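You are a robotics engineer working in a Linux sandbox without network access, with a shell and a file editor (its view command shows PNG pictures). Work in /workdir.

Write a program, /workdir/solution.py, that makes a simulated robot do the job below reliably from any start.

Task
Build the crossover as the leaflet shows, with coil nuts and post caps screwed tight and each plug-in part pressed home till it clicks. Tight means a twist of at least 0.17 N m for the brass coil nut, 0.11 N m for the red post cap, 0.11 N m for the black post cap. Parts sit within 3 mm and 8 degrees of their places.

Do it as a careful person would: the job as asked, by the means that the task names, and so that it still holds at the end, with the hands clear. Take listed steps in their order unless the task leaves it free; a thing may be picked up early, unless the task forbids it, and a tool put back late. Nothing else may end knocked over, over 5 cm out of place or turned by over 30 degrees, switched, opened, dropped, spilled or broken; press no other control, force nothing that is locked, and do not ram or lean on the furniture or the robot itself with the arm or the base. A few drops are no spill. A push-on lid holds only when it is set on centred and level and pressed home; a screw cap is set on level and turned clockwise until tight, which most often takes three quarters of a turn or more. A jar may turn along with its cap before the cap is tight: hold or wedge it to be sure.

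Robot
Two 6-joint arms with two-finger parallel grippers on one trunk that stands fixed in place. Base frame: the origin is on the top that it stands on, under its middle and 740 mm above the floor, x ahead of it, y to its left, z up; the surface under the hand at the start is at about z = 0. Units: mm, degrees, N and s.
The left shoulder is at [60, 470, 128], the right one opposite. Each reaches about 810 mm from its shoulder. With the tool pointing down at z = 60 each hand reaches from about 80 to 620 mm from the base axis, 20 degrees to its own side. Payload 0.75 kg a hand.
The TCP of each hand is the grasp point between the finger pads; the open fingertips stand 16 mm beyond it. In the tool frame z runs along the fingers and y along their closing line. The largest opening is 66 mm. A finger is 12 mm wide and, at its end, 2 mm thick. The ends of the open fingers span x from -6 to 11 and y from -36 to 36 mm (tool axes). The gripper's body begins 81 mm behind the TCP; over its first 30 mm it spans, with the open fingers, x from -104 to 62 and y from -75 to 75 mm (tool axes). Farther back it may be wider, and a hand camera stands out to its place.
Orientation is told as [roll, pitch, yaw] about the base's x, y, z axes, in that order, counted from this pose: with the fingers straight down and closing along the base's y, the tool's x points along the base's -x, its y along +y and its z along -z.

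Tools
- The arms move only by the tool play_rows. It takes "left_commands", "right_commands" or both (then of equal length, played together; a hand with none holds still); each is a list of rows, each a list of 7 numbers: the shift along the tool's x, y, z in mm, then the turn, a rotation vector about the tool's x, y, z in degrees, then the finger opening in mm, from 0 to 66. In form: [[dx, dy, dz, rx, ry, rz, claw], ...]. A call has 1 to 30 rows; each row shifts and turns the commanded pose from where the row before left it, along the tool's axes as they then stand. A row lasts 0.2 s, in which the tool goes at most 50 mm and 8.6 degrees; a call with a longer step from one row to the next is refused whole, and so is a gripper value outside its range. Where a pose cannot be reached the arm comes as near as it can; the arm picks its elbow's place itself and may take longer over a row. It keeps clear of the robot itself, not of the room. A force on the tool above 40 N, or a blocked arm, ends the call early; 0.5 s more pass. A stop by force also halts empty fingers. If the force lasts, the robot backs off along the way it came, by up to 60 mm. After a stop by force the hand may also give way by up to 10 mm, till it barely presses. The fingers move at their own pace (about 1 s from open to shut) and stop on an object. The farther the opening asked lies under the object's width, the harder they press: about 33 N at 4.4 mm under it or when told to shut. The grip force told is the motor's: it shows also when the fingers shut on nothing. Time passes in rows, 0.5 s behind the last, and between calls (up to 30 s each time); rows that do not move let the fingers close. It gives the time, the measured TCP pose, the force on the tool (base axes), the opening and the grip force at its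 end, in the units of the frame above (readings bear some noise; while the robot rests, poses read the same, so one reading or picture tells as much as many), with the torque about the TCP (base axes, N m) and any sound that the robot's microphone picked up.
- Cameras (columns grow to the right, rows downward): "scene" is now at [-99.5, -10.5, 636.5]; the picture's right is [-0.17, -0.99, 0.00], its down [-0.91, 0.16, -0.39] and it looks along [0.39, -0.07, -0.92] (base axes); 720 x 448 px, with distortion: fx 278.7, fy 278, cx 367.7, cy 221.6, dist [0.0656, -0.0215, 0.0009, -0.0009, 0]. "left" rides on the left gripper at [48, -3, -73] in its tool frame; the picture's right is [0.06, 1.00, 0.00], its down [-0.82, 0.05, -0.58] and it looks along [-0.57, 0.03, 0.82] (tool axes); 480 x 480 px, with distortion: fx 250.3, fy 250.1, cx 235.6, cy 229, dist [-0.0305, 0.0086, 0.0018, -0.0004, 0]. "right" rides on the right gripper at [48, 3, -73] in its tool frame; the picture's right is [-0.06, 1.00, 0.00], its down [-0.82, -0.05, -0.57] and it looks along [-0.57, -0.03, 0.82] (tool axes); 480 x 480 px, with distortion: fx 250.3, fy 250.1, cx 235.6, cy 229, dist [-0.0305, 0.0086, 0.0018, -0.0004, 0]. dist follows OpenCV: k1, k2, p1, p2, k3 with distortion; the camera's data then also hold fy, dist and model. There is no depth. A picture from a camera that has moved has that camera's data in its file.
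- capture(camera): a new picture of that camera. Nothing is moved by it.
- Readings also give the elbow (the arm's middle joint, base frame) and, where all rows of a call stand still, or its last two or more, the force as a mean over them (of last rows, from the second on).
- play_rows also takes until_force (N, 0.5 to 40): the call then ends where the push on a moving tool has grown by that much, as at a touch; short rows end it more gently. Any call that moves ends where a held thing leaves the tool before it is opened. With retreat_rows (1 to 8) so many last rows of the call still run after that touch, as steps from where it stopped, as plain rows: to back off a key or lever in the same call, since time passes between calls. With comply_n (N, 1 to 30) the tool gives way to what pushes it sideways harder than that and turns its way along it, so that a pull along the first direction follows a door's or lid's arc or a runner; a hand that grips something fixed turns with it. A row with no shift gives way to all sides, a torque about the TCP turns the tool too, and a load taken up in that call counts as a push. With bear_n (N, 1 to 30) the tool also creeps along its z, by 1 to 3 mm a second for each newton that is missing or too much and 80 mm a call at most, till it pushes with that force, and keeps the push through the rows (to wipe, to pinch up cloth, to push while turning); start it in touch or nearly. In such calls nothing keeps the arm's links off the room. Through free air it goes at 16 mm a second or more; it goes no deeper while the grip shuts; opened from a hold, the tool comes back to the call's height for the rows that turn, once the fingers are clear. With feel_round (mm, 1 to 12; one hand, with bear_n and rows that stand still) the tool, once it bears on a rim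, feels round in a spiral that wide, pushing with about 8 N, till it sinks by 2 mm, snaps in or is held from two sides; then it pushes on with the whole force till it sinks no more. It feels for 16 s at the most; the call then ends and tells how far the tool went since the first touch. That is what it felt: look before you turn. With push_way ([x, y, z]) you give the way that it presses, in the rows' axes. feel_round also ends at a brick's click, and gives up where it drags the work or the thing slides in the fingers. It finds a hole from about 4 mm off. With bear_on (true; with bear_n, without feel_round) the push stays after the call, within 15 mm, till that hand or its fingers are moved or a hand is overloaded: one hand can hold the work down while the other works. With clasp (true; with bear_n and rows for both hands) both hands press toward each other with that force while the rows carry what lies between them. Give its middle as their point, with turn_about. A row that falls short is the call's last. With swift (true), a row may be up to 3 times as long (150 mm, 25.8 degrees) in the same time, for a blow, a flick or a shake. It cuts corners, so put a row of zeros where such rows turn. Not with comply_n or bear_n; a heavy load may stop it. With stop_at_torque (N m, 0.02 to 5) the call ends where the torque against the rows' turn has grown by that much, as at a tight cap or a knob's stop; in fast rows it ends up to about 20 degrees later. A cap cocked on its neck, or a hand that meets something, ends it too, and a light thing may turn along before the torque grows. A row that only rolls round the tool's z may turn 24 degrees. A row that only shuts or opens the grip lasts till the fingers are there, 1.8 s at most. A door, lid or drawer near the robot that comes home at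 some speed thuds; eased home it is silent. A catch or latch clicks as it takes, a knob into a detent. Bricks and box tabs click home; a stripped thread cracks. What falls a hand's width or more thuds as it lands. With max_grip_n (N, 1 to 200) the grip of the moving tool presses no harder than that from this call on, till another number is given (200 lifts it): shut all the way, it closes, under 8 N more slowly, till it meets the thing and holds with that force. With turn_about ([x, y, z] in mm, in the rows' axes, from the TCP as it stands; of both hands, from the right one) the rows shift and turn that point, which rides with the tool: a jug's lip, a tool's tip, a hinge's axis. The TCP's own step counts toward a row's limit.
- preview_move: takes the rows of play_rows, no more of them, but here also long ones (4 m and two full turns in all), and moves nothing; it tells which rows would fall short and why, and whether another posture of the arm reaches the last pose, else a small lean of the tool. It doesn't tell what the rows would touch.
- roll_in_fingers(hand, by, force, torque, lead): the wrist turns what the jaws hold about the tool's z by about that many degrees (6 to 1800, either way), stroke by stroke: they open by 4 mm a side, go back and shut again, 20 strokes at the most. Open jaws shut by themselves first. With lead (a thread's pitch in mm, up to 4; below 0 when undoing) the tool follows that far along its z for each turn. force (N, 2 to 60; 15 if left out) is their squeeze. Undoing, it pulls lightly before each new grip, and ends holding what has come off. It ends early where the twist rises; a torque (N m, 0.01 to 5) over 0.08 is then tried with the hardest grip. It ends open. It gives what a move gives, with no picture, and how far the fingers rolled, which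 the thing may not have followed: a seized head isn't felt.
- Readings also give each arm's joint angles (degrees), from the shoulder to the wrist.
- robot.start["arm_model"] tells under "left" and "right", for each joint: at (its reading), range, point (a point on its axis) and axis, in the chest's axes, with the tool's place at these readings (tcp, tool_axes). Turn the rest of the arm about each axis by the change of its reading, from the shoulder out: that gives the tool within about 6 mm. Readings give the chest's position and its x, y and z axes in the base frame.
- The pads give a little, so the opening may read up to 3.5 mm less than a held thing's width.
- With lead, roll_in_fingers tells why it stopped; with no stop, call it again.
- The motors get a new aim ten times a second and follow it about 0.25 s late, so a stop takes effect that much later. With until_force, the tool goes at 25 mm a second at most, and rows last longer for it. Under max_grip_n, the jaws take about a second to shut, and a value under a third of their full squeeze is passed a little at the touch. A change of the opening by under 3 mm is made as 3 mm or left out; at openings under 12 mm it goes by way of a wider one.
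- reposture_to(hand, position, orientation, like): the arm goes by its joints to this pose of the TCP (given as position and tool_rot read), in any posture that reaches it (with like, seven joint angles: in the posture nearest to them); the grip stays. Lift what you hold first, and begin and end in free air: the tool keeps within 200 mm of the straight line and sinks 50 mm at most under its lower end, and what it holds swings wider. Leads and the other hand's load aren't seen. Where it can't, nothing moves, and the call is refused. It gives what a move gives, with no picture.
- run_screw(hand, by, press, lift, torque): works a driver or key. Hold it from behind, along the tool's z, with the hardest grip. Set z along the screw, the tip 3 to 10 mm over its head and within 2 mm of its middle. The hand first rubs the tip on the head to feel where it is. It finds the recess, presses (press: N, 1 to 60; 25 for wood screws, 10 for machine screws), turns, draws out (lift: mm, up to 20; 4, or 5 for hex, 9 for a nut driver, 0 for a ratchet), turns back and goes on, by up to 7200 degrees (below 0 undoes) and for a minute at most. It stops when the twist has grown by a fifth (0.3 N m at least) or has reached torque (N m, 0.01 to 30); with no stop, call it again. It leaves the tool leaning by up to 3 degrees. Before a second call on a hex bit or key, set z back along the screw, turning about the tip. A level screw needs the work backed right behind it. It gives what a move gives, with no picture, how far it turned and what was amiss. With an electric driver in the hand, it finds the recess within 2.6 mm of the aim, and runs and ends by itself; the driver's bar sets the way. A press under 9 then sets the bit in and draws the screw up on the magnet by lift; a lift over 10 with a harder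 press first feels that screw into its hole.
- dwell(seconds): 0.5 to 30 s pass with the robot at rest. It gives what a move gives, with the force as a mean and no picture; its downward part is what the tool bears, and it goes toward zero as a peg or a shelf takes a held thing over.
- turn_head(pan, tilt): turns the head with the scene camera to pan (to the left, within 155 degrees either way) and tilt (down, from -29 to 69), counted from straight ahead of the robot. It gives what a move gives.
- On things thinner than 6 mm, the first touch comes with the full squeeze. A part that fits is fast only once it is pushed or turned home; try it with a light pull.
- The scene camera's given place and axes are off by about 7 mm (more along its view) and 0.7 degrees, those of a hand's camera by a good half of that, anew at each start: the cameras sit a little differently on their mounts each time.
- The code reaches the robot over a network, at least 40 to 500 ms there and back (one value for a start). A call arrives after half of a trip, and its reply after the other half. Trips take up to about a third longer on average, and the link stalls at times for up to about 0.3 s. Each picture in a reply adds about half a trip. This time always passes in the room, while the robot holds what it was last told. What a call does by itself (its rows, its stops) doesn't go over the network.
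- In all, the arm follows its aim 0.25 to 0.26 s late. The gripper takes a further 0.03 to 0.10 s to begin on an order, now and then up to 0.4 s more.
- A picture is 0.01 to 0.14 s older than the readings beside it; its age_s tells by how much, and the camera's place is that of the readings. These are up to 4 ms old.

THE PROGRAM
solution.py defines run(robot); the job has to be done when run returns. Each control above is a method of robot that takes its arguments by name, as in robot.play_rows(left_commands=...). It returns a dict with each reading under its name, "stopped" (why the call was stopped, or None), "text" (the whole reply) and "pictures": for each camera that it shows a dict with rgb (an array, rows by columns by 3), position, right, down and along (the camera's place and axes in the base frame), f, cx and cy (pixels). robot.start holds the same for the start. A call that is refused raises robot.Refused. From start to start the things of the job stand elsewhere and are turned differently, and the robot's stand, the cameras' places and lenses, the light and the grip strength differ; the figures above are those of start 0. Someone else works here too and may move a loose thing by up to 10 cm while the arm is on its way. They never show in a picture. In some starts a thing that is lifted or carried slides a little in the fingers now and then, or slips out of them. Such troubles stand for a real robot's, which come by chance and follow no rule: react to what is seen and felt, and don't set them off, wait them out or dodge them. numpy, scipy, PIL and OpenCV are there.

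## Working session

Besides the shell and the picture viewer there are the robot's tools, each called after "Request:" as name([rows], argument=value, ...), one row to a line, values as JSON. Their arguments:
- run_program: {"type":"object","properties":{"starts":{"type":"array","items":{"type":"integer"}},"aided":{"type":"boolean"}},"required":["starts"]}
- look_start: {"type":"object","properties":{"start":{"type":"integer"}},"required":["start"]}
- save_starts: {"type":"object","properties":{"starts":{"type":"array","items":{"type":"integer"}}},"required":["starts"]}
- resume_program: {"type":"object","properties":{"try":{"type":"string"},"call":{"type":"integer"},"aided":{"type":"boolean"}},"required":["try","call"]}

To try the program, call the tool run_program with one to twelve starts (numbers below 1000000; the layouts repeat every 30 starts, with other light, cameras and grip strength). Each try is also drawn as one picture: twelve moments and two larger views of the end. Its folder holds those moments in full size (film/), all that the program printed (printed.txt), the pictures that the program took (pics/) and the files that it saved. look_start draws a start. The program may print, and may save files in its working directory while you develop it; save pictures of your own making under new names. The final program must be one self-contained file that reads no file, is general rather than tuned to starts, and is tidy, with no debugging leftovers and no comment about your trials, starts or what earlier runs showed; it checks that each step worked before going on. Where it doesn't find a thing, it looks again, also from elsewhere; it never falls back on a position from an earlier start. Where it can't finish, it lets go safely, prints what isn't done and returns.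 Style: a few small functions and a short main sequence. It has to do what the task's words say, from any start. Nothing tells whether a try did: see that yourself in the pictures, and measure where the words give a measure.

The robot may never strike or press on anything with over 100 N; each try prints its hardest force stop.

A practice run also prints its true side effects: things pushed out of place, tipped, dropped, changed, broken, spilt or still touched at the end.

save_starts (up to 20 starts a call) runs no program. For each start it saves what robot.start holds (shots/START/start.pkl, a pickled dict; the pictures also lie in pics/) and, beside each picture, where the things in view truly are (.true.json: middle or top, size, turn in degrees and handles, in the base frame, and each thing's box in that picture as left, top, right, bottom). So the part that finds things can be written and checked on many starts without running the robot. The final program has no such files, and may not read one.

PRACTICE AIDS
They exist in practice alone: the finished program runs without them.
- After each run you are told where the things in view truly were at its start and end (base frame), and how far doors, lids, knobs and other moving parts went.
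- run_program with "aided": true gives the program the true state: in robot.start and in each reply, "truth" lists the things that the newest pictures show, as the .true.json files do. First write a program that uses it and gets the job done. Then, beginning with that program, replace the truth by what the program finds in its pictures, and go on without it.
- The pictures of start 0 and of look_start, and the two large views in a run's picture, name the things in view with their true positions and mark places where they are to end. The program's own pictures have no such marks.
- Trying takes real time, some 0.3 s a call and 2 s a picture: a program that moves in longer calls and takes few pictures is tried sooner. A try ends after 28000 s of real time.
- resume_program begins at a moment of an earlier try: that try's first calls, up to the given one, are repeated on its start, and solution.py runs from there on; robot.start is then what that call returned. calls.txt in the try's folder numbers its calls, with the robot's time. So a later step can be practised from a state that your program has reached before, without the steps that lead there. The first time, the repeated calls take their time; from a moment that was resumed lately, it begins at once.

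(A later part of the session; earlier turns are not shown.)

```bash
cd /workdir/dev; wc -l src/*.py; cat src/60_handling.py; cat src/70_main.py
```

```text
   64 src/10_geometry.py
  123 src/20_vision.py
   51 src/30_board.py
  209 src/35_parts.py
  220 src/40_arm.py
  118 src/50_setup.py
  269 src/60_handling.py
  168 src/65_fallen.py
  101 src/70_main.py
 1323 total
# ---------------------------------------------------------------- finding and picking up

def look_outs(bench, first):
    """Takes pictures of a tray, then of the board, then of the other tray. Gives each with its arm."""
    second = bench.other(first)
    for arm, aside in [(first, 270), (first, 70), (second, 70), (second, 270)]:
        park(bench.other(arm))
        arm.opening = 66
        for x, y in [(0, 0), (70, 0), (-70, 0), (0, 80), (0, -80)]:
            target = eased(arm, downward((*bench.board[:2, 3] + (x - 15, arm.sign * (aside + y)), 140), 0, 10))
            if strain(arm, target) == 0:
                travel(arm, target)
                yield arm, arm.look()


def search(bench, part):
    """Gives the arm that sees the loose part stand upright, and the part's frame."""
    sightings = []
    for arm, view in look_outs(bench, bench.right if part.kind == "plug" else bench.left):
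        sightings.append((arm, spot_part(view, bench.board, part)))
        if sightings[-1][1].whole > .68:
            break
    arm, fit = max(sightings, key=lambda sighting: sighting[1].whole)
    if fit.whole < .56:
        raise Trouble(f"the {part.name} was not found")
    return arm, fit.frame


def choose_hold(bench, arm, part, frame):
    """The hand's pose on the part: upright, or as leant as it takes to reach it, and a plug-in's sockets too."""
    ends, yaw, slack = [raised(frame, 22)], 0, 8
    if part.kind == "plug":
        ends, yaw, slack = ends + [bench.place(part, 22)], 90 + 90 * arm.sign, 0
    return min((downward((0, 0, part.grasp), yaw, lean) for lean in LEANS),
               key=lambda hold: max(slack, *(strain(arm, end @ hold) for end in ends)))


def refit(arm, part, frame, leeway):
    """The part's frame as it is seen now. With no leeway, it is taken on trust."""
    if leeway is None:
        return frame
    starts = [frame @ pose((x, y, 0)) for x, y in [(0, 0), (5, 0), (-5, 0), (0, 5), (0, -5)]]
    fit = fit_part([arm.look()], part, starts, leeway)
    if fit.whole < .48:
        raise Trouble(f"the {part.name} is no longer where it was")
    return fit.frame


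def centred(part, held):
    """The jaws centre a part and square it up; only its place and lean along them are left open."""
    square = pose((held[0, 3], 0, held[2, 3]), (0, np.degrees(np.arctan2(held[0, 2], held[2, 2])), 0))
    yaw = yaw_of(inv(square) @ held)
    return square @ pose(turn=(0, 0, yaw if part.rolls else 180 * round(yaw / 180)))


def gape(part):
    return min(66, part.width + 19)


def holds(arm):
    return arm.opening == 0 and arm.get("finger_gap") > 4


def check_grip(arm, part):
    if not holds(arm) or arm.get("finger_gap") > part.width + 2.5:
        raise Trouble(f"the {part.name} is not in the fingers")


def close_in(arm, part, frame, hold, leeway):
    """Comes on to the part from over its top in stages, with a new look at each, and grips it."""
    frame = refit(arm, part, frame, leeway)
    for height, within in [(part.height + 2, (1.5, 1.5, 3)), (0, (.7, .7, 1))]:
        goal = eased(arm, frame @ raised(hold, height)) if height else frame @ hold
        arm.go(goal, step=12)
        arm.settle(goal, within, 6)
        frame = refit(arm, part, frame, leeway)
    arm.grip(0)
    arm.held, arm.clicked = centred(part, inv(arm.pose()) @ frame), False
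    check_grip(arm, part)


def grasp(bench, arm, part, frame, leeway=(4, 4, .2, .1, .1, 1.5)):
    park(bench.other(arm))
    hold = choose_hold(bench, arm, part, frame)
    arm.opening = gape(part)
    travel(arm, eased(arm, frame @ raised(hold, 55)))
    close_in(arm, part, frame, hold, leeway)


def pick(bench, arm, part, frame):
    grasp(bench, arm, part, frame)
    arm.origin = arm.pose()
    arm.go(raised(arm.pose(), 18), step=5)
    check_grip(arm, part)


def let_go(arm, part):
    arm.relax()
    arm.grip(max(arm.opening, gape(part)))
    arm.origin = None


def withdraw(arm, part):
    """Opens the hand, lifts it clear and unwinds the wrist."""
    let_go(arm, part)
    if arm.pose()[2, 3] < CLEAR + 20:
        arm.go(eased(arm, raised(arm.pose(), 45)), step=12)
    if abs(arm.wound() + arm.sign * 50) > 110:
        arm.roll(-arm.sign * 50 - arm.wound(), 24)


# ---------------------------------------------------------------- carrying and putting down

NUDGES = [(0, 0, 0), (0, 0, 0), (1.5, 0, 2), (-1.5, 0, -2), (0, 0, 0), (0, 1.5, 2), (0, -1.5, -2), (2.8, 0, 0),
          (0, 0, 0), (-2.8, 0, 0), (1.6, 1.6, 4), (-1.6, -1.6, -4), (0, 0, 0), (1.6, -1.6, -4), (-1.6, 1.6, 4)]


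def nudged(frame, nudge):
    return frame @ pose((*nudge[:2], 0), (0, 0, nudge[2]))


def follow_slide(view, part, held):
    """The part's pose in the hand: as before, unless it is clearly seen to have slid.

    A roll is only read high up, away from the shadow and the print that would pass for the edges of the part's base."""
    frame = view.tool @ held
    yaws, roll = ((-10, 0, 10), 6) if part.rolls and frame[2, 3] > BOARD_TOP + 35 else ([0], .1)
    starts = [nudged(raised(frame, -drop), (0, 0, yaw)) for drop in (0, 4, 8, 12) for yaw in yaws]
    stayed = fit_part([view], part, [frame], (.4, .4, .2, .1, .2, .1), (1.5, 1, .8))
    slid = fit_part([view], part, starts, (.8, .3, 3, .2, 3, roll), (3, 2, 1.5, 1, .8))
    seen = centred(part, inv(view.tool) @ slid.frame)
    change = untwist(inv(held) @ seen)
    clearly = slid.whole > 1.2 * stayed.whole and (norm(change[:3]) > 3.5 or abs(change[4]) > 10)
    return seen if slid.whole > .4 and (clearly or part.rolls) else held


def sight(arm, part):
    check_grip(arm, part)
    view = arm.look()
    arm.held = follow_slide(view, part, arm.held)
    return view


def carry(arm, part, frame):
    """Brings the held part over this frame, high enough to clear the others."""
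    level = CLEAR + part.grasp + (12 if part.kind == "plug" else 0)
    target = frame @ inv(arm.held)
    travel(arm, above(arm, raised(target, 15), level), level)
    return sight(arm, part)


def slip_in(arm, goal, depth):
    """Lowers the hand lightly from just above goal. If it does not sink by this depth, lifts it again."""
    arm.settle(raised(goal, 3), (.4, .4, 1.5))
    arm.press(raised(goal, -depth - 1), 3)
    if arm.pose()[2, 3] < goal[2, 3] - depth / 2:
        return True
    arm.relax()
    arm.go(raised(goal, 4), step=4)
    return False


def creep(arm, start, goal):
    """Feels its way down from start to goal. Gives by how many mm something made it stop short."""
    arm.go(start, step=12)
    arm.settle(start, (.5, .5, 2))
    way = goal[:3, 3] - start[:3, 3]
    for gone in np.arange(4, norm(way) + 1, 4):
        arm.press(pose(gone * unit(way)) @ start, 2, step=3)
        left = (goal[:3, 3] - arm.pose()[:3, 3]) @ unit(way)
        if left > norm(way) - gone + 2:
            break
    return left


def set_down(arm, part, goal):
    """Lowers the hand toward goal till the part stands on something, and lets go of it."""
    creep(arm, raised(goal, 16), raised(goal, -12))
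    withdraw(arm, part)


def engage(bench, arm, part):
    """Lowers the part till it slips on to its stud or into its sockets."""
    for tries, nudge in enumerate(NUDGES):
        if tries % 4 == 0:
            bench.see_board(carry(arm, part, bench.place(part, part.touch)))
            arm.go(bench.place(part, part.touch + 6) @ inv(arm.held), step=12)
        bench.see_board(sight(arm, part))
        goal = nudged(bench.place(part, part.touch), nudge) @ inv(arm.held)
        if slip_in(arm, goal, min(6, part.touch - part.rest)):
            return
    raise Trouble(f"the {part.name} does not go on to {part.spot}")


# ---------------------------------------------------------------- fastening

def height_on_spot(bench, arm, part):
    """How high the part is seen to sit on its spot; None if it is not seen there."""
    view = arm.look()
    bench.see_board(view)
    starts = [bench.place(part, height) for height in np.unique(np.linspace(part.seat, part.rest, 4))]
    fit = fit_part([view], part, starts, (.3, .3, 2, .1, .1, .5), (2, 1.5, 1, .8))
    return apply(inv(bench.board), fit.frame[:3, 3])[2] if fit.whole > .42 else None


def slide_home(bench, arm, part):
    goal = bench.place(part, 0) @ inv(arm.held)
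    arm.press(goal, 3, step=4)
    if arm.pose()[2, 3] > goal[2, 3] + 5:
        raise Trouble(f"the {part.name} sticks on its stud")


def click_home(bench, arm, part):
    """Presses ever harder till the click is heard, and then a step harder, so that the part is right home.

    The fingers open while the hand still bears down lightly, since a light pull would draw the part out again."""
    home = bench.place(part, 0) @ inv(arm.held)
    for force in (6, 10, 14, 18, 22, 26):
        clicked = arm.clicked
        if arm.get("contact_force")[2] < (18 if clicked else 29):
            arm.press(home, force)
        if clicked:
            break
    arm.press(home, 0, step=6)
    arm.grip(gape(part))
    if not arm.clicked:
        raise Trouble(f"the {part.name} did not click")


def regrip(bench, arm, part):
    """Winds the open hand back and takes a new, centred grip. Gives the part's height."""
    let_go(arm, part)
    arm.roll(-160 - arm.wound(), 24)
    height = height_on_spot(bench, arm, part)
    if height is None:
        raise Trouble(f"the {part.name} is not on {part.spot}")
    arm.settle(downward(bench.place(part, height + part.grasp + 1)[:3, 3], yaw_of(arm.pose())), (.7, .7, 1.5), 6)
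    arm.grip(0)
    check_grip(arm, part)
    return height


def tighten(arm, part):
    """Turns on in small steps till the wrist feels clearly more twist than the part needs."""
    twists = []
    while len(twists) < 14 and arm.wound() < 168:
        arm.roll(2.5, 2.5)
        twists.append(arm.get("moment")[2])
        if len(twists) > 1 and twists[-1] > part.torque + .14 and twists[-2] > part.torque + .04:
            return True
    return len(twists) == 14 and min(twists[-4:]) > part.torque + .07


def screw_home(bench, arm, part):
    """A nut that sinks right down and then spins idly is upside down."""
    aslant = abs(arm.held[0, 3]) > 2.5 or abs(arm.held[0, 2]) > .06
    height, idle = regrip(bench, arm, part) if aslant else part.rest, 0
    for _ in range(14):
        angle, nearly_home = 160 - arm.wound(), height - part.seat < 2.2
        resists = arm.roll(angle, 12 if nearly_home else 22, angle / 360, stop_at_torque=.1)
        if resists and nearly_home and tighten(arm, part):
            return
        height, idle = regrip(bench, arm, part), idle + (nearly_home and not resists)
        if idle > 6 and not part.closed:
            turn_over(bench, arm, part)
            break
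    raise Trouble(f"the {part.name} on {part.spot} does not get tight")


# ---------------------------------------------------------------- the job

ATTEMPTS = 10
FASTEN = {"coil": slide_home, "thread": screw_home, "plug": click_home}
HANDOVERS = [(-45, -10), (-25, -18), (0, -26), (25, -26)]


def rest_place(bench, part):
    """Where the part can be stood for the time being: a plug-in on its sockets, the others where both hands reach."""
    if part.kind == "plug":
        return bench.place(part, part.rest)
    return min((bench.place(part, 0, where) for where in HANDOVERS),
               key=lambda at: max(strain(arm, raised(at, 65) @ FINGERS_DOWN) for arm in (bench.left, bench.right)))


def stand_aside(bench, arm, part):
    frame = rest_place(bench, part)
    carry(arm, part, frame)
    set_down(arm, part, frame @ inv(arm.held))
    return frame


def fetch(bench, owner, part, attempt):
    """Gets the part into a hand that reaches its spot, and gives that hand's arm."""
    arm, frame = attempt and hunt(bench, part, LIKELY if attempt % 2 else SURE) or search(bench, part)
    lying = frame[2, 2] < .7
    if lying:
        arm = recover(bench, arm, part, frame, attempt)
    else:
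        yaw = 90 if part.kind == "plug" else (0, 0, -80, -45, 45)[attempt % 5]
        pick(bench, arm, part, min(twins(part, frame),
                                   key=lambda twin: 10 * abs(twin[2, 1]) - np.cos(np.radians(yaw_of(twin) - yaw))))
    if part.kind == "plug" or arm is owner and not lying:
        return arm
    pick(bench, owner, part, stand_aside(bench, arm, part))
    return owner


def inspect(bench, arm, part):
    """Looks at the part's spot from above. Gives the part's height there, or None."""
    arm.opening = gape(part)
    frame = bench.place(part, part.seat)
    travel(arm, eased(arm, raised(frame @ choose_hold(bench, arm, part, frame), 45)))
    return height_on_spot(bench, arm, part)


def free_hands(bench, part):
    """Puts back what a hand still carries, and lifts both hands clear."""
    for arm in (bench.left, bench.right):
        if arm.origin is not None and holds(arm):
            arm.swing(above(arm, arm.pose(), CLEAR + 50))
            arm.swing(above(arm, arm.origin, CLEAR + 50))
            set_down(arm, part, arm.origin)
        withdraw(arm, part)


def install(bench, part):
    """Puts the part on its spot and makes it fast. After a trouble it goes on from where the part then is."""
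    owner = bench.left if SPOTS[part.spot][0] < -40 else bench.right
    on_spot = False
    for attempt in range(ATTEMPTS):
        try:
            if attempt:
                free_hands(bench, part)
                bench.refind_board(owner)
            arm, height = owner, inspect(bench, owner, part) if on_spot else None
            on_spot = False
            if height is None:
                arm = fetch(bench, owner, part, attempt)
                engage(bench, arm, part)
            else:
                grasp(bench, arm, part, bench.place(part, height), None)
            arm.origin, on_spot = None, part.kind == "thread" or height is None
            FASTEN[part.kind](bench, arm, part)
            return carefully(withdraw, arm, part)
        except Trouble as trouble:
            print(f"A step went wrong: {trouble}.")
    carefully(free_hands, bench, part)
    raise Trouble(f"the {part.name} could not be fitted")


def carefully(step, *arguments):
    """For steps that the job can do without."""
    try:
        step(*arguments)
    except Trouble as trouble:
        print(f"A step went wrong: {trouble}.")


def run(robot):
    arms, todo = (Arm(robot, "left"), Arm(robot, "right")), list(PARTS)
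    try:
        bench = Bench(*arms)
        while todo:
            install(bench, todo[0])
            todo.pop(0)
        print("The crossover is built.")
    except (Trouble, robot.Refused) as trouble:
        print(f"Stopped: {trouble}. Not done: " + ", ".join(f"{part.name} on {part.spot}" for part in todo))
    for arm in arms:
        carefully(park, arm)
```

```bash
cd /workdir/dev; cat src/10_geometry.py src/20_vision.py src/30_board.py src/35_parts.py
```

```text
from collections import namedtuple
from itertools import product

import cv2
import numpy as np
from numpy.linalg import inv, norm
from scipy.optimize import least_squares
from scipy.spatial.transform import Rotation


# ---------------------------------------------------------------- poses (4 x 4, mm and degrees)

def pose(place=(0, 0, 0), turn=(0, 0, 0)):
    frame = np.eye(4)
    frame[:3, :3] = Rotation.from_rotvec(turn, degrees=True).as_matrix()
    frame[:3, 3] = place
    return frame


def from_axes(place, axes):
    frame = pose(place)
    frame[:3, :3] = Rotation.from_matrix(np.transpose(axes)).as_matrix()
    return frame


def twist(six):
    return pose(six[:3], six[3:])


def untwist(frame):
    return np.r_[frame[:3, 3], Rotation.from_matrix(frame[:3, :3]).as_rotvec(degrees=True)]


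def apply(frame, points):
    return np.asarray(points, float) @ frame[:3, :3].T + frame[:3, 3]


def raised(frame, height):
    return pose((0, 0, height)) @ frame


def yaw_of(frame):
    return np.degrees(np.arctan2(-frame[0, 1], frame[1, 1]))


def upright(frame, height):
    return pose((*frame[:2, 3], height), (0, 0, yaw_of(frame)))


def unit(vectors):
    return vectors / (norm(vectors, axis=-1, keepdims=True) + 1e-12)


FINGERS_DOWN = pose(turn=(0, 180, 0))


def downward(place, yaw=0.0, pitch=0.0):
    return pose(place, (0, 0, yaw)) @ pose(turn=(0, pitch, 0)) @ FINGERS_DOWN


class Trouble(Exception):
    """A step did not work."""


# ---------------------------------------------------------------- fitting outlines to a picture

class View:
    """A picture with its lens and the pose that its camera is read at."""

    def __init__(self, picture):
        self.rgb = picture["rgb"].astype(np.float32)
        self.focal = np.array([picture["f"], picture["fy"]])
        self.middle = np.array([picture["cx"], picture["cy"]])
        self.dist = picture["dist"]
        self.read = from_axes(picture["position"], [picture[k] for k in ("right", "down", "along")])
        self.pose = self.read
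        self.open = np.pad(np.ones(np.subtract(self.rgb.shape[:2], 8), np.float32), 4)

    def hide(self, fingers):
        for side, tip, inner, root in fingers:
            wedge = [tip + 500 * unit(side - tip), tip, inner, inner + 500 * unit(root - inner)]
            cv2.fillPoly(self.open, [np.int32(wedge)], 0)

    def project(self, points):
        x, y = np.moveaxis(points[..., :2] / np.maximum(points[..., 2:], 1), -1, 0)
        k1, k2, p1, p2, _ = self.dist
        r = np.minimum(x * x + y * y, 4)
        gain = 1 + k1 * r + k2 * r * r
        bent = [x * gain + 2 * p1 * x * y + p2 * (r + 2 * x * x), y * gain + 2 * p2 * x * y + p1 * (r + 2 * y * y)]
        return np.stack(bent, -1) * self.focal + self.middle

    def pixels(self, frame, points):
        return self.project(apply(inv(self.pose) @ frame, points))

    def sample(self, pixels, image=None):
        pixels = pixels.astype(np.float32)
        return cv2.remap(self.rgb if image is None else image, pixels[..., 0], pixels[..., 1],
                         cv2.INTER_LINEAR, borderMode=cv2.BORDER_REPLICATE)

    def contains(self, pixels):
        return self.sample(pixels[None], self.open)[0] > .5


# An edge point is a row: place (3), direction (3), outward normal (3), colour contrast (3), thin-line flag.
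BRIGHT, DARK, GREENER, REDDER = np.array([[.5, .5, .5], [-.5, -.5, -.5], [-1, 1, 0], [1, -1, 0]])


def edges(points, along, outward, contrast, thin=False):
    columns = np.broadcast_arrays(points, along, outward, contrast)
    return np.c_[np.hstack(columns), np.full(len(points), thin)]


def segment(a, b, outward, contrast, thin=False, step=2.0, trim=1.5):
    a, b = np.array(a, float), np.array(b, float)
    length = norm(b - a)
    run = np.linspace(trim, length - trim, max(2, int(length / step)))
    return edges(a + run[:, None] * unit(b - a), unit(b - a), outward, contrast, thin)


def circle(middle, radius, contrast, thin=False, step=2.0):
    angle = np.linspace(0, 2 * np.pi, max(10, int(2 * np.pi * radius / step)), endpoint=False)
    outward = np.c_[np.cos(angle), np.sin(angle), 0 * angle]
    return edges(middle + radius * outward, np.cross((0, 0, 1), outward), outward, contrast, thin)


def rectangle(middle, half, contrast, thin=False, step=2.0):
    sides = [((1, 0, 0), (0, 1, 0)), ((0, 1, 0), (1, 0, 0)), ((-1, 0, 0), (0, 1, 0)), ((0, -1, 0), (1, 0, 0))]
    half = np.array([*half, 0])
    return np.vstack([segment(middle + half * np.subtract(out, run), middle + half * np.add(out, run),
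                              out, contrast, thin, step) for out, run in sides])


def edge_candidates(view, frame, outline, span):
    """Searches across each edge point. Gives pixels, normals, and the offsets and strengths of what lies there."""
    at = view.pixels(frame, outline[:, :3])
    along = unit(view.pixels(frame, outline[:, :3] + .1 * outline[:, 3:6]) - at)
    normal = along[:, ::-1] * (1, -1)
    normal *= np.sign(((view.pixels(frame, outline[:, :3] + .1 * outline[:, 6:9]) - at) * normal).sum(1))[:, None]
    steps = np.arange(-span - 3, span + 3.1, .5)
    grid = at[:, None] + steps[:, None] * normal[:, None]
    profile = sum(view.sample(grid + k * along[:, None]) for k in (-1, 0, 1)) / 3
    level = cv2.blur(profile, (13, 1))[:, 6:-6] + 15
    step = ((profile[:, 4:-8] - profile[:, 8:-4]) / level * outline[:, None, 9:12]).sum(2)
    sides = profile[:, 1:-11].mean(2), profile[:, 11:-1].mean(2)
    crest = profile[:, 6:-6].mean(2)
    ridge = (crest - sum(sides) / 2) / level.mean(2) * (crest > np.maximum(*sides) + 2)
    score = np.maximum(np.where(outline[:, 12:] > 0, ridge, step), 0)
    before, here, after = score[:, :-2], score[:, 1:-1], score[:, 2:]
    offset = steps[7:-7] + np.clip(.25 * (before - after) / np.minimum(before - 2 * here + after, -1e-6), -.25, .25)
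    return at, normal, offset, np.where((here > before) & (here >= after), here ** 2 / (here ** 2 + .01), 0)


# share and whole tell how much was matched of the outline's visible points, and of all its points.
Fit = namedtuple("Fit", "frame share whole")


def fit_outline(views, outline_of, start, leeway, widths=(5, 3, 2, 1.2, .8, .6), axes=np.eye(4)):
    """Moves a rigid model from start till its edges lie on those of the pictures.

    leeway is how far it is expected to shift and turn along axes, which ride with it."""
    def frame_at(six):
        return start @ axes @ twist(six) @ inv(axes)

    six, stiffness = np.zeros(6), 1 / np.square(leeway)
    for width in widths:
        frame, moved, matches, count = frame_at(six), [frame_at(six + .01 * e) for e in np.eye(6)], [], 0
        for view in views:
            outline = outline_of(view, frame)
            count += len(outline)
            outline = outline[view.contains(view.pixels(frame, outline[:, :3]))]
            if len(outline) < 8:
                return Fit(start, 0.0, 0.0)
            at, normal, offset, strength = edge_candidates(view, frame, outline, np.ceil(2.5 * width))
            slopes = [((view.pixels(other, outline[:, :3]) - at) * normal).sum(1) / .01 for other in moved]
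            matches.append((offset, strength, np.transpose(slopes)))
        offset, strength, slopes = map(np.vstack, zip(*matches))
        change = np.zeros(6)
        for _ in range(5):
            weight = strength * np.exp(-.5 * ((offset - (slopes @ change)[:, None]) / width) ** 2)
            total = weight.sum(1)
            found, trust = (weight * offset).sum(1) / (total + 1e-9), total / (total + .15)
            pull = slopes.T * trust / width ** 2
            change = np.linalg.solve(pull @ slopes + np.diag(stiffness), pull @ found - stiffness * six)
        six = six + change
    return Fit(frame_at(six), trust.mean(), trust.sum() / count)


# ---------------------------------------------------------------- the board (x to the right, y away, z = 0 on its top)

BOARD_TOP, BLOCK_TOP, TRAY_FLOOR = 22.6, 19.0, 5.0
SPOTS = {"L1": (-88, 36), "L2": (90, 36), "IN+": (-105, -52), "IN-": (-48, -52), "C1": (-22, 52),
         "C2": (30, 52), "C3": (-22, 0), "R1": (30, 0), "R2": (30, -52), "F1": (90, -52)}
SOCKETS = ("C1", "C2", "C3", "R1", "R2", "F1")
TRACKS = [((-105, -35), (-105, 0)), ((-105, 0), (-88, 36)), ((-88, 36), (-42, 49)), ((-3, 52), (11, 52)),
          ((50, 48.7), (90, 36)), ((90, 36), (118, 0)), ((118, 0), (118, -52)), ((60, -52), (60, -20)),
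          ((60, -20), (49, -9.3)), ((11, 0), (-3, 0)), ((-48, 0), (-48, -35)), ((-31, -52), (11, -52))]


def spot(name, height=0.0):
    return np.array([*SPOTS[name], height])


def board_print():
    marks = [rectangle(np.zeros(3), (130, 85), GREENER, step=4),
             circle(spot("L1"), 28.74, BRIGHT, thin=True), circle(spot("L2"), 21.68, BRIGHT, thin=True),
             circle(spot("IN+"), 15, REDDER), circle(spot("IN-"), 15, REDDER)]
    for name in SOCKETS:
        marks.append(rectangle(spot(name), (18.73, 10.18), BRIGHT, thin=True))
        for side in (-9.5, 9.5):
            marks += [circle(spot(name) + (side, 0, 0), 4.25, BRIGHT), circle(spot(name) + (side, 0, 0), 2, DARK)]
    for a, b in TRACKS:
        a, b = np.array([*a, 0.]), np.array([*b, 0.])
        across = np.cross(unit(b - a), (0, 0, 1))
        marks += [segment(a + 2.92 * out, b + 2.92 * out, out, BRIGHT, step=3, trim=3) for out in (across, -across)]
    return np.vstack(marks)


PRINT = board_print()


def match_board(view, guess, span, turns, heights=(-10, 0, 10)):
    """Coarse pose of the board: where its white print correlates best with the picture laid flat."""
    pattern = np.zeros((191, 281), np.float32)
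    for x, y in np.round(PRINT[PRINT[:, 12] > 0, :2] + (140, 95)).astype(int):
        cv2.circle(pattern, (x, y), 1, 1, -1)
    pattern = cv2.GaussianBlur(pattern, (0, 0), 1.2) - cv2.GaussianBlur(pattern, (0, 0), 5)
    grey = cv2.GaussianBlur(np.log(view.rgb.mean(2) + 15), (0, 0), .8)
    lines = np.minimum(cv2.morphologyEx(grey, cv2.MORPH_TOPHAT, np.ones((9, 9))), .4)
    lines = np.pad(cv2.GaussianBlur(lines, (0, 0), 1)[1:-1, 1:-1], 1)
    x, y = np.meshgrid(np.arange(-140 - span, 141 + span), np.arange(-95 - span, 96 + span))
    matches = []
    for frame in (guess @ pose((0, 0, height), (0, 0, turn)) for turn in turns for height in heights):
        flat = view.sample(view.pixels(frame, np.stack([x, y, 0 * x], -1)), lines)
        _, score, _, where = cv2.minMaxLoc(cv2.matchTemplate(flat, pattern, cv2.TM_CCORR))
        matches.append((score, frame @ pose((where[0] - span, where[1] - span, 0))))
    return max(matches, key=lambda match: match[0])[1]


# ---------------------------------------------------------------- the parts (origin in the middle of the underside)

def brick(length, width, low, high):
    return np.array([(x * length / 2, y * width / 2, z) for x in (-1, 1) for y in (-1, 1) for z in (low, high)])


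def drum(radius, low, high):
    return np.vstack([circle((0, 0, z), radius, DARK, step=radius / 4)[:, :3] for z in (low, high)])


def roller(radius, length, height):
    return drum(radius, -length / 2, length / 2)[:, ::-1] + (0, 0, height)


def rings(height, contrast, outer, inner=None):
    top = [circle((0, 0, height), outer, contrast, step=1)]
    return np.vstack(top + [circle((0, 0, height), inner, -np.array(contrast), step=1)] if inner else top)


# colour: log(red / green), log(blue / green) and log brightness; contrast: the mix of channels that it is rich in.
Look = namedtuple("Look", "colour contrast rings body", defaults=[np.zeros((0, 13)), None])
COPPER, BRASS, RED, BLACK, BLUE = (1, 0, -.7), (.6, .8, -.7), (1, -1, 0), (0, -.6, -.7), (-1, 0, 1)
LOOKS = {
    "large coil": Look((.62, -.65, 4.2), COPPER, rings(26, COPPER, 25.8, 11)),
    "small coil": Look((.62, -.65, 4.2), COPPER, rings(20, COPPER, 18.7, 11)),
    "brass coil nut": Look((.2, -.72, 4.7), BRASS, rings(13, BRASS, 11.9, 3.2)),
    "red post cap": Look((.92, -.1, 4.6), RED, rings(20, RED, 10.5)),
    "black post cap": Look((0, -.03, 4.0), BLACK, rings(20, BLACK, 10.5)),
    "blue plug-in capacitor": Look((-.3, .5, 4.1), BLUE, rings(47.4, np.negative(BLUE), 8.2), drum(10.2, 10.6, 47)),
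    "red capacitor": Look((.93, -.12, 4.4), RED, body=brick(29.8, 14.4, 10.2, 38.4)),
    "yellow capacitor": Look((.21, -1.0, 4.6), (0, 1, -1), body=roller(8.05, 27.1, 19.8)),
    "white resistor": Look((.03, -.08, 5.3), (0, 0, 1), body=brick(32.9, 11.2, 10.7, 23.2)),
    "green resistor": Look((-.58, -.45, 4.5), (-1, 1, 0), body=roller(6, 27.2, 17)),
    "orange fuse": Look((.58, -.7, 4.6), (1, -.3, -.7),
                        body=np.vstack([brick(25.2, 9.1, 23, 27.8), brick(22, 6, 11, 23)]))}
PLUG_BASE, PINS, BASE_LOOK = brick(33.5, 15.5, 0, 11.3), brick(19, 0, -12, 0), Look((0, -.03, 4.0), DARK)
PIN_LINES = np.vstack([segment((x, 0, 0), (x, 0, -12), (1, 1, 0), BRIGHT, thin=True, step=1) for x in (-9.5, 9.5)])

# grasp is the height of the TCP on the part. The others are heights over the board: the part meets its stud
# or sockets at touch, slides on freely to rest and is home at seat. A part that rolls is not squared by the jaws.
Part = namedtuple("Part", "name kind spot width height grasp touch rest seat torque closed rolls",
                  defaults=[0.0, False, False])
PARTS = [Part("large coil", "coil", "L1", 54, 26, 22, 34.5, 0, 0),
         Part("small coil", "coil", "L2", 40, 20, 20, 28.5, 0, 0),
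         Part("brass coil nut", "thread", "L1", 24, 13, 18.5, 34.5, 31.5, 25, .17),
         Part("brass coil nut", "thread", "L2", 24, 13, 18.5, 28.5, 25.5, 19, .17),
         Part("red post cap", "thread", "IN+", 21.5, 20, 21, 19.5, 12, 7.5, .11, closed=True),
         Part("black post cap", "thread", "IN-", 21.5, 20, 21, 19.5, 12, 7.5, .11, closed=True),
         Part("blue plug-in capacitor", "plug", "C1", 21, 47, 22, 12, 5.5, 0, rolls=True),
         Part("red capacitor", "plug", "C2", 16, 38, 21, 12, 5.5, 0),
         Part("yellow capacitor", "plug", "C3", 17, 28, 21, 12, 5.5, 0),
         Part("white resistor", "plug", "R1", 16, 23, 20, 12, 5.5, 0),
         Part("green resistor", "plug", "R2", 16, 23, 20, 12, 5.5, 0),
         Part("orange fuse", "plug", "F1", 16, 27, 20, 12, 5.5, 0)]


def silhouette(view, frame, solid, contrast):
    corners = solid[cv2.convexHull(np.float32(view.pixels(frame, solid)), returnPoints=False)[:, 0]]
    sides = [segment(a, b, unit((a + b) / 2 - solid.mean(0)), contrast, step=1.5, trim=min(1, norm(b - a) / 4))
             for a, b in zip(corners, np.roll(corners, 1, 0))]
    return np.vstack(sides), np.float32(view.pixels(frame, corners))


def uncovered(view, frame, outline, cover):
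    return outline[[cv2.pointPolygonTest(cover, tuple(at), True) < -1.5 for at in view.pixels(frame, outline[:, :3])]]


def part_outline(view, frame, part):
    look, eye = LOOKS[part.name], (inv(frame) @ view.pose)[2, 3]
    if look.body is None:
        return look.rings
    solids = silhouette(view, frame, look.body, look.contrast), silhouette(view, frame, PLUG_BASE, DARK)
    (front, cover), (back, _) = solids if eye > PLUG_BASE[-1, 2] else solids[::-1]
    return np.vstack([look.rings if eye > part.height else look.rings[:0], front, uncovered(view, frame, back, cover)])


def fit_part(views, part, starts, leeway, widths=(6, 4, 2.5, 1.5, 1, .8), outline=part_outline):
    """The best of the fits that begin at these frames."""
    fits = [fit_outline(views, lambda view, frame: outline(view, frame, part), start, leeway, widths,
                        pose((0, 0, part.height / 2))) for start in starts]
    return max(fits, key=lambda fit: fit.whole, default=Fit(None, 0.0, 0.0))


def likeness(rgb, colour):
    seen = np.log(rgb + 12) @ np.array([(1, -1, 0), (0, -1, 1), (1 / 3, 1 / 3, 1 / 3)]).T
    return np.exp(-.5 * norm((seen - colour) / (.25, .25, .8), axis=-1) ** 2)


def vote(view, look, width, points):
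    """How clearly the picture shows a patch of this colour and width at each point, and where it can tell."""
    pixels = view.pixels(np.eye(4), points)
    seen = view.sample(pixels, view.open) * (norm(points - view.pose[:3, 3], axis=-1) < 350)
    rgb = view.sample(pixels, cv2.GaussianBlur(view.rgb, (0, 0), 1))
    rich = np.log(rgb + 12) @ look.contrast
    like, rich, around = (cv2.GaussianBlur(image, (0, 0), width / narrow) for image, narrow in
                          [(likeness(rgb, look.colour) * seen, 7), (rich, 7), (rich, 2.5)])
    return np.array([np.sqrt(np.maximum(like * (rich - around), 0)) * seen, seen])


def blobs(views, part, near, reach, heights):
    """Places at these heights, within reach of near, where the pictures agree on the part's colour; the best first."""
    def scores(look, width):
        votes = [sum(vote(view, look, width, np.stack([x, y, 0 * x + z], -1)) for view in views) for z in heights]
        return np.array([score / (seen + 1) for score, seen in votes])

    steps = np.arange(-reach - 40, reach + 41, 2.0)
    x, y = np.meshgrid(near[0] + steps, near[1] + steps)
    body = scores(LOOKS[part.name], part.width)
    score, places = body.max(0), np.stack([x, y, np.take(heights, body.argmax(0))], -1)
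    peaks = (score == cv2.dilate(score, np.ones((9, 9)))) & (score > .07) & (np.hypot(x - near[0], y - near[1]) < reach)
    if part.kind == "plug" and len(views) > 1:
        score = score * cv2.dilate(scores(BASE_LOOK, 16).max(0), np.ones((21, 21)))
    return places[peaks][np.argsort(-score[peaks])]


def floor_at(view, board, part, place):
    """The height that the part would stand at there; None toward the leaflet and where a part may be mounted."""
    u, v, _ = apply(inv(board), place)
    if v > 150 or any(np.hypot(u - x, v - y) < 20 for name, (x, y) in SPOTS.items() if name not in SOCKETS):
        return None
    if abs(u) < 130 and abs(v) < 85:
        return BOARD_TOP
    if part.kind == "plug":
        return BLOCK_TOP
    around = view.sample(view.pixels(pose(place), drum(part.width / 2 + 8, 0, 0))[None])[0] + 12
    return TRAY_FLOOR if np.percentile(around[:, 2] / around[:, 0], 70) > 1.25 else 0


def spot_part(view, board, part):
    """The best fit of a loose part of this kind that stands upright in the picture."""
    floors, yaws = ([BLOCK_TOP], (50, 70, 90, 110, 130)) if part.kind == "plug" else ([0, TRAY_FLOOR, BOARD_TOP], [0])
    best = Fit(None, 0.0, 0.0)
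    for floor in floors:
        for x, y, _ in blobs([view], part, view.tool[:2, 3], 200, [floor + .75 * part.height])[:8]:
            starts = [pose((x, y, floor), (0, 0, yaw)) for yaw in yaws]
            fit = fit_part([view], part, starts, (6, 6, .5, .2, .2, 12))
            if fit.whole > best.whole and floor_at(view, board, part, fit.frame[:3, 3]) == floor:
                best = fit._replace(frame=upright(fit.frame, floor))
    return best


def body_of(part):
    if part.kind == "plug":
        return LOOKS[part.name].body
    return drum(norm(LOOKS[part.name].rings[0, :2]), 2 * (part.kind == "coil"), part.height)


def hull_of(part):
    if part.kind == "plug":
        return np.vstack([body_of(part), PLUG_BASE, PINS])
    return drum(part.width / 2, 0, part.height)


def fallen_outline(view, frame, part):
    """What is seen of the part from any side. A coil has a dark underside."""
    look, eye = LOOKS[part.name], (inv(frame) @ view.pose)[2, 3]
    if part.kind == "plug":
        pins = PIN_LINES if eye < 0 else uncovered(view, frame, PIN_LINES, silhouette(view, frame, PLUG_BASE, DARK)[1])
        return np.vstack([part_outline(view, frame, part), pins])
    sides = silhouette(view, frame, body_of(part), look.contrast)[0]
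    if eye > part.height:
        return np.vstack([sides[sides[:, 2] < part.height - .5], look.rings])
    if eye < 0 and part.kind == "coil":
        return np.vstack([sides[sides[:, 2] > 2.5], rings(0, DARK, part.width / 2), rings(0, DARK, 3.2)])
    if eye < 0:
        return np.vstack([sides[sides[:, 2] > .5], look.rings - part.height * np.eye(13)[2]])
    return sides


def merit(views, part, fit):
    """How well the edges fit, and the colours just inside them. Nothing reaches down through the table."""
    if apply(fit.frame, hull_of(part))[:, 2].min() < -4:
        return 0.0
    outlines = [fallen_outline(view, fit.frame, part) for view in views]
    rgb = np.vstack([view.sample(view.pixels(fit.frame, outline[:, :3] - 3 * outline[:, 6:9])[None])[0]
                     for view, outline in zip(views, outlines)])
    zones = [((np.vstack(outlines)[:, 9:12] == look.contrast).all(1), look) for look in (LOOKS[part.name], BASE_LOOK)]
    return fit.whole * min(1, *(4 * likeness(rgb[zone], look.colour).mean() for zone, look in zones if zone.any()))


def fit_fallen(views, part, place):
    """The merit and frame of the best fit of the part in any posture, with its coloured body near this place."""
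    spins, lifts = (range(0, 180, 45), [0]) if part.kind == "plug" else ([0], (-4, 10, 24))
    frames = [pose(place + (0, 0, lift), (0, 0, yaw)) @ pose(turn=(tilt, 0, 0))
              @ pose(-body_of(part).mean(0), (0, 0, spin))
              for yaw in range(0, 360, 30) for tilt in range(0, 181, 45) for spin in spins for lift in lifts]
    for widths, keep in [((7, 4, 2.5), 30), ((4, 3, 2, 1.5), 10), ((3, 2, 1.5, 1.2, 1), 1)]:
        fits = [fit_part(views, part, [frame], (6, 6, 6, 15, 15, 15), widths, fallen_outline) for frame in frames]
        fits.sort(key=lambda fit: -merit(views, part, fit))
        postures = {}
        for fit in fits:
            on_end = part.kind == "plug" and abs(fit.frame[2, 0]) > .5
            postures.setdefault((*np.round(3 * fit.frame[:3, 2]), on_end), fit.frame)
        frames = [*postures.values()][:keep]
    frame = right_way_up(views, part, frames[0]) if part.kind == "thread" else frames[0]
    return merit(views, part, fits[0]), upright(frame, frame[2, 3]) if frame[2, 2] > .985 else frame


def right_way_up(views, part, frame):
    """A nut is alike at both ends. A cap has its hole underneath."""
    ends = [frame, frame @ pose((0, 0, part.height), (180, 0, 0))]
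    if not part.closed:
        return max(ends, key=lambda end: end[2, 2])
    view, end = min(((view, end) for view in views for end in (0, 1)),
                    key=lambda pair: unit((inv(ends[pair[1]]) @ pair[0].pose)[:3, 3])[2])
    hole, face = (view.sample(view.pixels(ends[end], drum(radius, 0, 0))[None])[0].mean(1) for radius in (1.5, 7))
    return ends[end] if hole.min() < .7 * np.median(face) else ends[1 - end]
```

```bash
cd /workdir; sed -n 140,215p runs/053_start432/calls.txt | cut -c1-200; ls runs/053_start432/pics/*.png | wc -l; cat runs/053_start432/pics/164_left.json; cat dev/src/50_setup.py
```

```text
140 242.8 s play_rows
141 243.6 s play_rows
142 248.2 s play_rows
143 248.3 s capture
144 251.9 s play_rows
145 252.0 s capture
146 255.7 s play_rows
147 255.8 s capture
148 258.3 s play_rows
149 258.4 s capture
150 261.2 s play_rows
151 261.3 s capture
152 264.1 s play_rows
153 264.2 s capture
154 267.2 s play_rows
155 267.4 s capture
156 270.2 s play_rows
157 270.3 s capture
158 272.9 s play_rows
159 273.0 s capture
160 275.9 s play_rows
161 276.0 s capture
162 278.6 s play_rows
163 278.7 s capture
164 281.8 s play_rows
165 281.9 s capture
166 285.8 s play_rows
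167 289.4 s play_rows
168 289.5 s capture
169 291.9 s play_rows
170 292.0 s capture
171 294.9 s play_rows
172 295.0 s capture
173 297.7 s play_rows
174 297.8 s capture
175 300.9 s play_rows
176 300.9 s capture
177 304.8 s play_rows
178 304.9 s capture
179 307.4 s play_rows
180 307.5 s capture
181 310.3 s play_rows
182 310.4 s capture
183 313.1 s play_rows
184 313.2 s capture
185 316.2 s play_rows
186 316.3 s capture
187 322.9 s play_rows
188 327.5 s play_rows
189 327.6 s capture
190 331.1 s play_rows
191 331.2 s capture
192 334.6 s play_rows
193 334.7 s capture
194 346.3 s play_rows
195 346.4 s capture
196 348.6 s play_rows
197 348.7 s capture
198 350.6 s play_rows
199 350.7 s capture
200 352.0 s play_rows
201 354.2 s play_rows
202 357.4 s play_rows
203 357.5 s capture
204 359.4 s play_rows
205 359.5 s capture
206 361.3 s play_rows
207 363.1 s play_rows
208 364.8 s play_rows
209 366.4 s play_rows
210 367.8 s play_rows
211 369.2 s play_rows
212 370.6 s play_rows
213 373.8 s play_rows
214 374.8 s play_rows
215 375.8 s play_rows
127
{"position": [345.1, 69.6, 147.8], "right": [-0.9319, -0.3613, 0.0305], "down": [-0.2743, 0.7576, 0.5923], "along": [-0.2371, 0.5436, -0.8052], "f": 250.3, "cx": 235.6, "cy": 229.0, "fy": 250.1, "dist": [-0.0305, 0.0086, 0.0018, -0.0004, 0], "model": "radial", "age_s": 0.05}# ---------------------------------------------------------------- moving about

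CLEAR = 78.0
LEANS = sorted(range(-30, 19, 3), key=abs)


def strain(arm, target):
    """By about how many mm the pose overstretches the arm, overbends its wrist, swings it against the trunk,
    or takes the right elbow out to the wall beside it."""
    target = inv(arm.base) @ target
    wrist = apply(target, (0, 0, -200)) - arm.shoulder
    rise = np.arctan2(wrist[2], norm(wrist[:2])) + np.arccos(min(1, norm(wrist) / 606))
    elbow = 303 * np.r_[np.cos(rise) * unit(wrist[:2]), np.sin(rise)]
    bend = np.degrees(np.arccos(unit(wrist - elbow) @ target[:3, 2])) - arm.offsets[4]
    wall = -28 - elbow[1] if arm.side == "right" else 0
    return max(0, norm(wrist) - 590, 3 * (bend - 123), .245 * abs(wrist[1]) - wrist[0], wall)


def eased(arm, target):
    """The pose, leant toward or away from the shoulder as far as it takes to be free of strain."""
    place = target[:3, 3]
    across = unit(np.cross((0, 0, 1), place - arm.shoulder))
    return min((pose(place, lean * across) @ pose(-place) @ target for lean in LEANS), key=lambda at: strain(arm, at))


def above(arm, frame, level):
    return eased(arm, raised(frame, max(0, level - frame[2, 3])))


def travel(arm, target, level=CLEAR + 20):
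    """Up, across at a level where the TCP clears everything, and down."""
    if strain(arm, target) > 10:
        raise Trouble(f"the {arm.side} hand cannot reach {np.round(target[:3, 3])}")
    arm.go(above(arm, arm.pose(), level), above(arm, target, level), target, step=30)
    arm.catch_up()


def parking(arm):
    return downward((270, arm.sign * 300, 170))


def park(arm):
    if norm((arm.pose() - parking(arm))[:3, 3]) > 40:
        travel(arm, parking(arm), 130)


# ---------------------------------------------------------------- finding the board and calibrating on it

def sight_board(view, guess, span, turn):
    start = match_board(view, guess, span, range(-turn, turn + 1, 3))
    fit = fit_outline([view], lambda *_: PRINT, start, (10, 10, 10, 4, 4, 4))
    return fit.frame if fit.share > .5 and fit.whole > .22 else None


def find_board(arm):
    for x, y in [(260, 50), (200, 50), (320, 50), (260, 150), (260, -20)]:
        travel(arm, eased(arm, downward((x, arm.sign * y, 200), 0, 20)))
        board = sight_board(arm.look(), pose((290, 0, BOARD_TOP), (0, 0, -90)), 130, 30)
        if board is not None:
            return board
    raise Trouble("the board was not found")


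def survey_board(arm, board):
    """Looks at the board from several sides and calibrates the arm on it. Tells whether the pictures agree."""
    sightings, guess = [], board
    for x, y, z, yaw, pitch in [(20, 50, 140, 0, 20), (60, 70, 110, 0, 0), (20, 60, 110, -45, 10),
                                (-10, 30, 110, -90, 15), (-30, 0, 110, -90, -5), (-10, 100, 120, -45, 30)]:
        place = np.array([board[0, 3] + x, board[1, 3] + arm.sign * y, z])
        targets = [downward(place + back * unit(arm.shoulder - place), arm.sign * yaw, pitch)
                   for back in range(0, 200, 10)]
        arm.go(min(targets, key=lambda target: strain(arm, target)))
        view = arm.look()
        seen = sight_board(view, guess, 30, 15)
        if seen is not None:
            sightings.append((view, inv(seen) @ view.pose))
            guess = seen
    park(arm)
    return len(sightings) >= 4 and calibrate(arm, board, sightings) < 1.2


class Bench:
    """Both arms, calibrated, and where the board was last seen."""

    def __init__(self, left, right):
        self.left, self.right = left, right
        park(right)
        for _ in range(3):
            left.forget()
            right.forget()
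            self.board = pose((*find_board(left)[:2, 3], BOARD_TOP), (0, 0, -90))
            if survey_board(left, self.board) and survey_board(right, self.board):
                return
        raise Trouble("the arms could not be calibrated on the board")

    def other(self, arm):
        return self.right if arm is self.left else self.left

    def see_board(self, view):
        """Follows the board, which stands loose."""
        fit = fit_outline([view], lambda *_: PRINT, self.board, (3, 3, .5, .2, .2, 1))
        if fit.share < .42 or fit.whole < .04:
            raise Trouble("the board is not where it was")
        self.board = fit.frame

    def refind_board(self, arm):
        park(self.other(arm))
        travel(arm, eased(arm, downward((*self.board[:2, 3] + (-10, arm.sign * 50), 170), 0, 15)))
        seen = sight_board(arm.look(), self.board, 120, 30)
        if seen is not None:
            self.board = upright(seen, BOARD_TOP)

    def place(self, part, height, where=None):
        """The part's frame, at this height over its spot or over another place on the board."""
        place = (*(where or SPOTS[part.spot]), height)
        return self.board @ pose(place, (0, 0, 180 if part.kind == "plug" else 90))
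```

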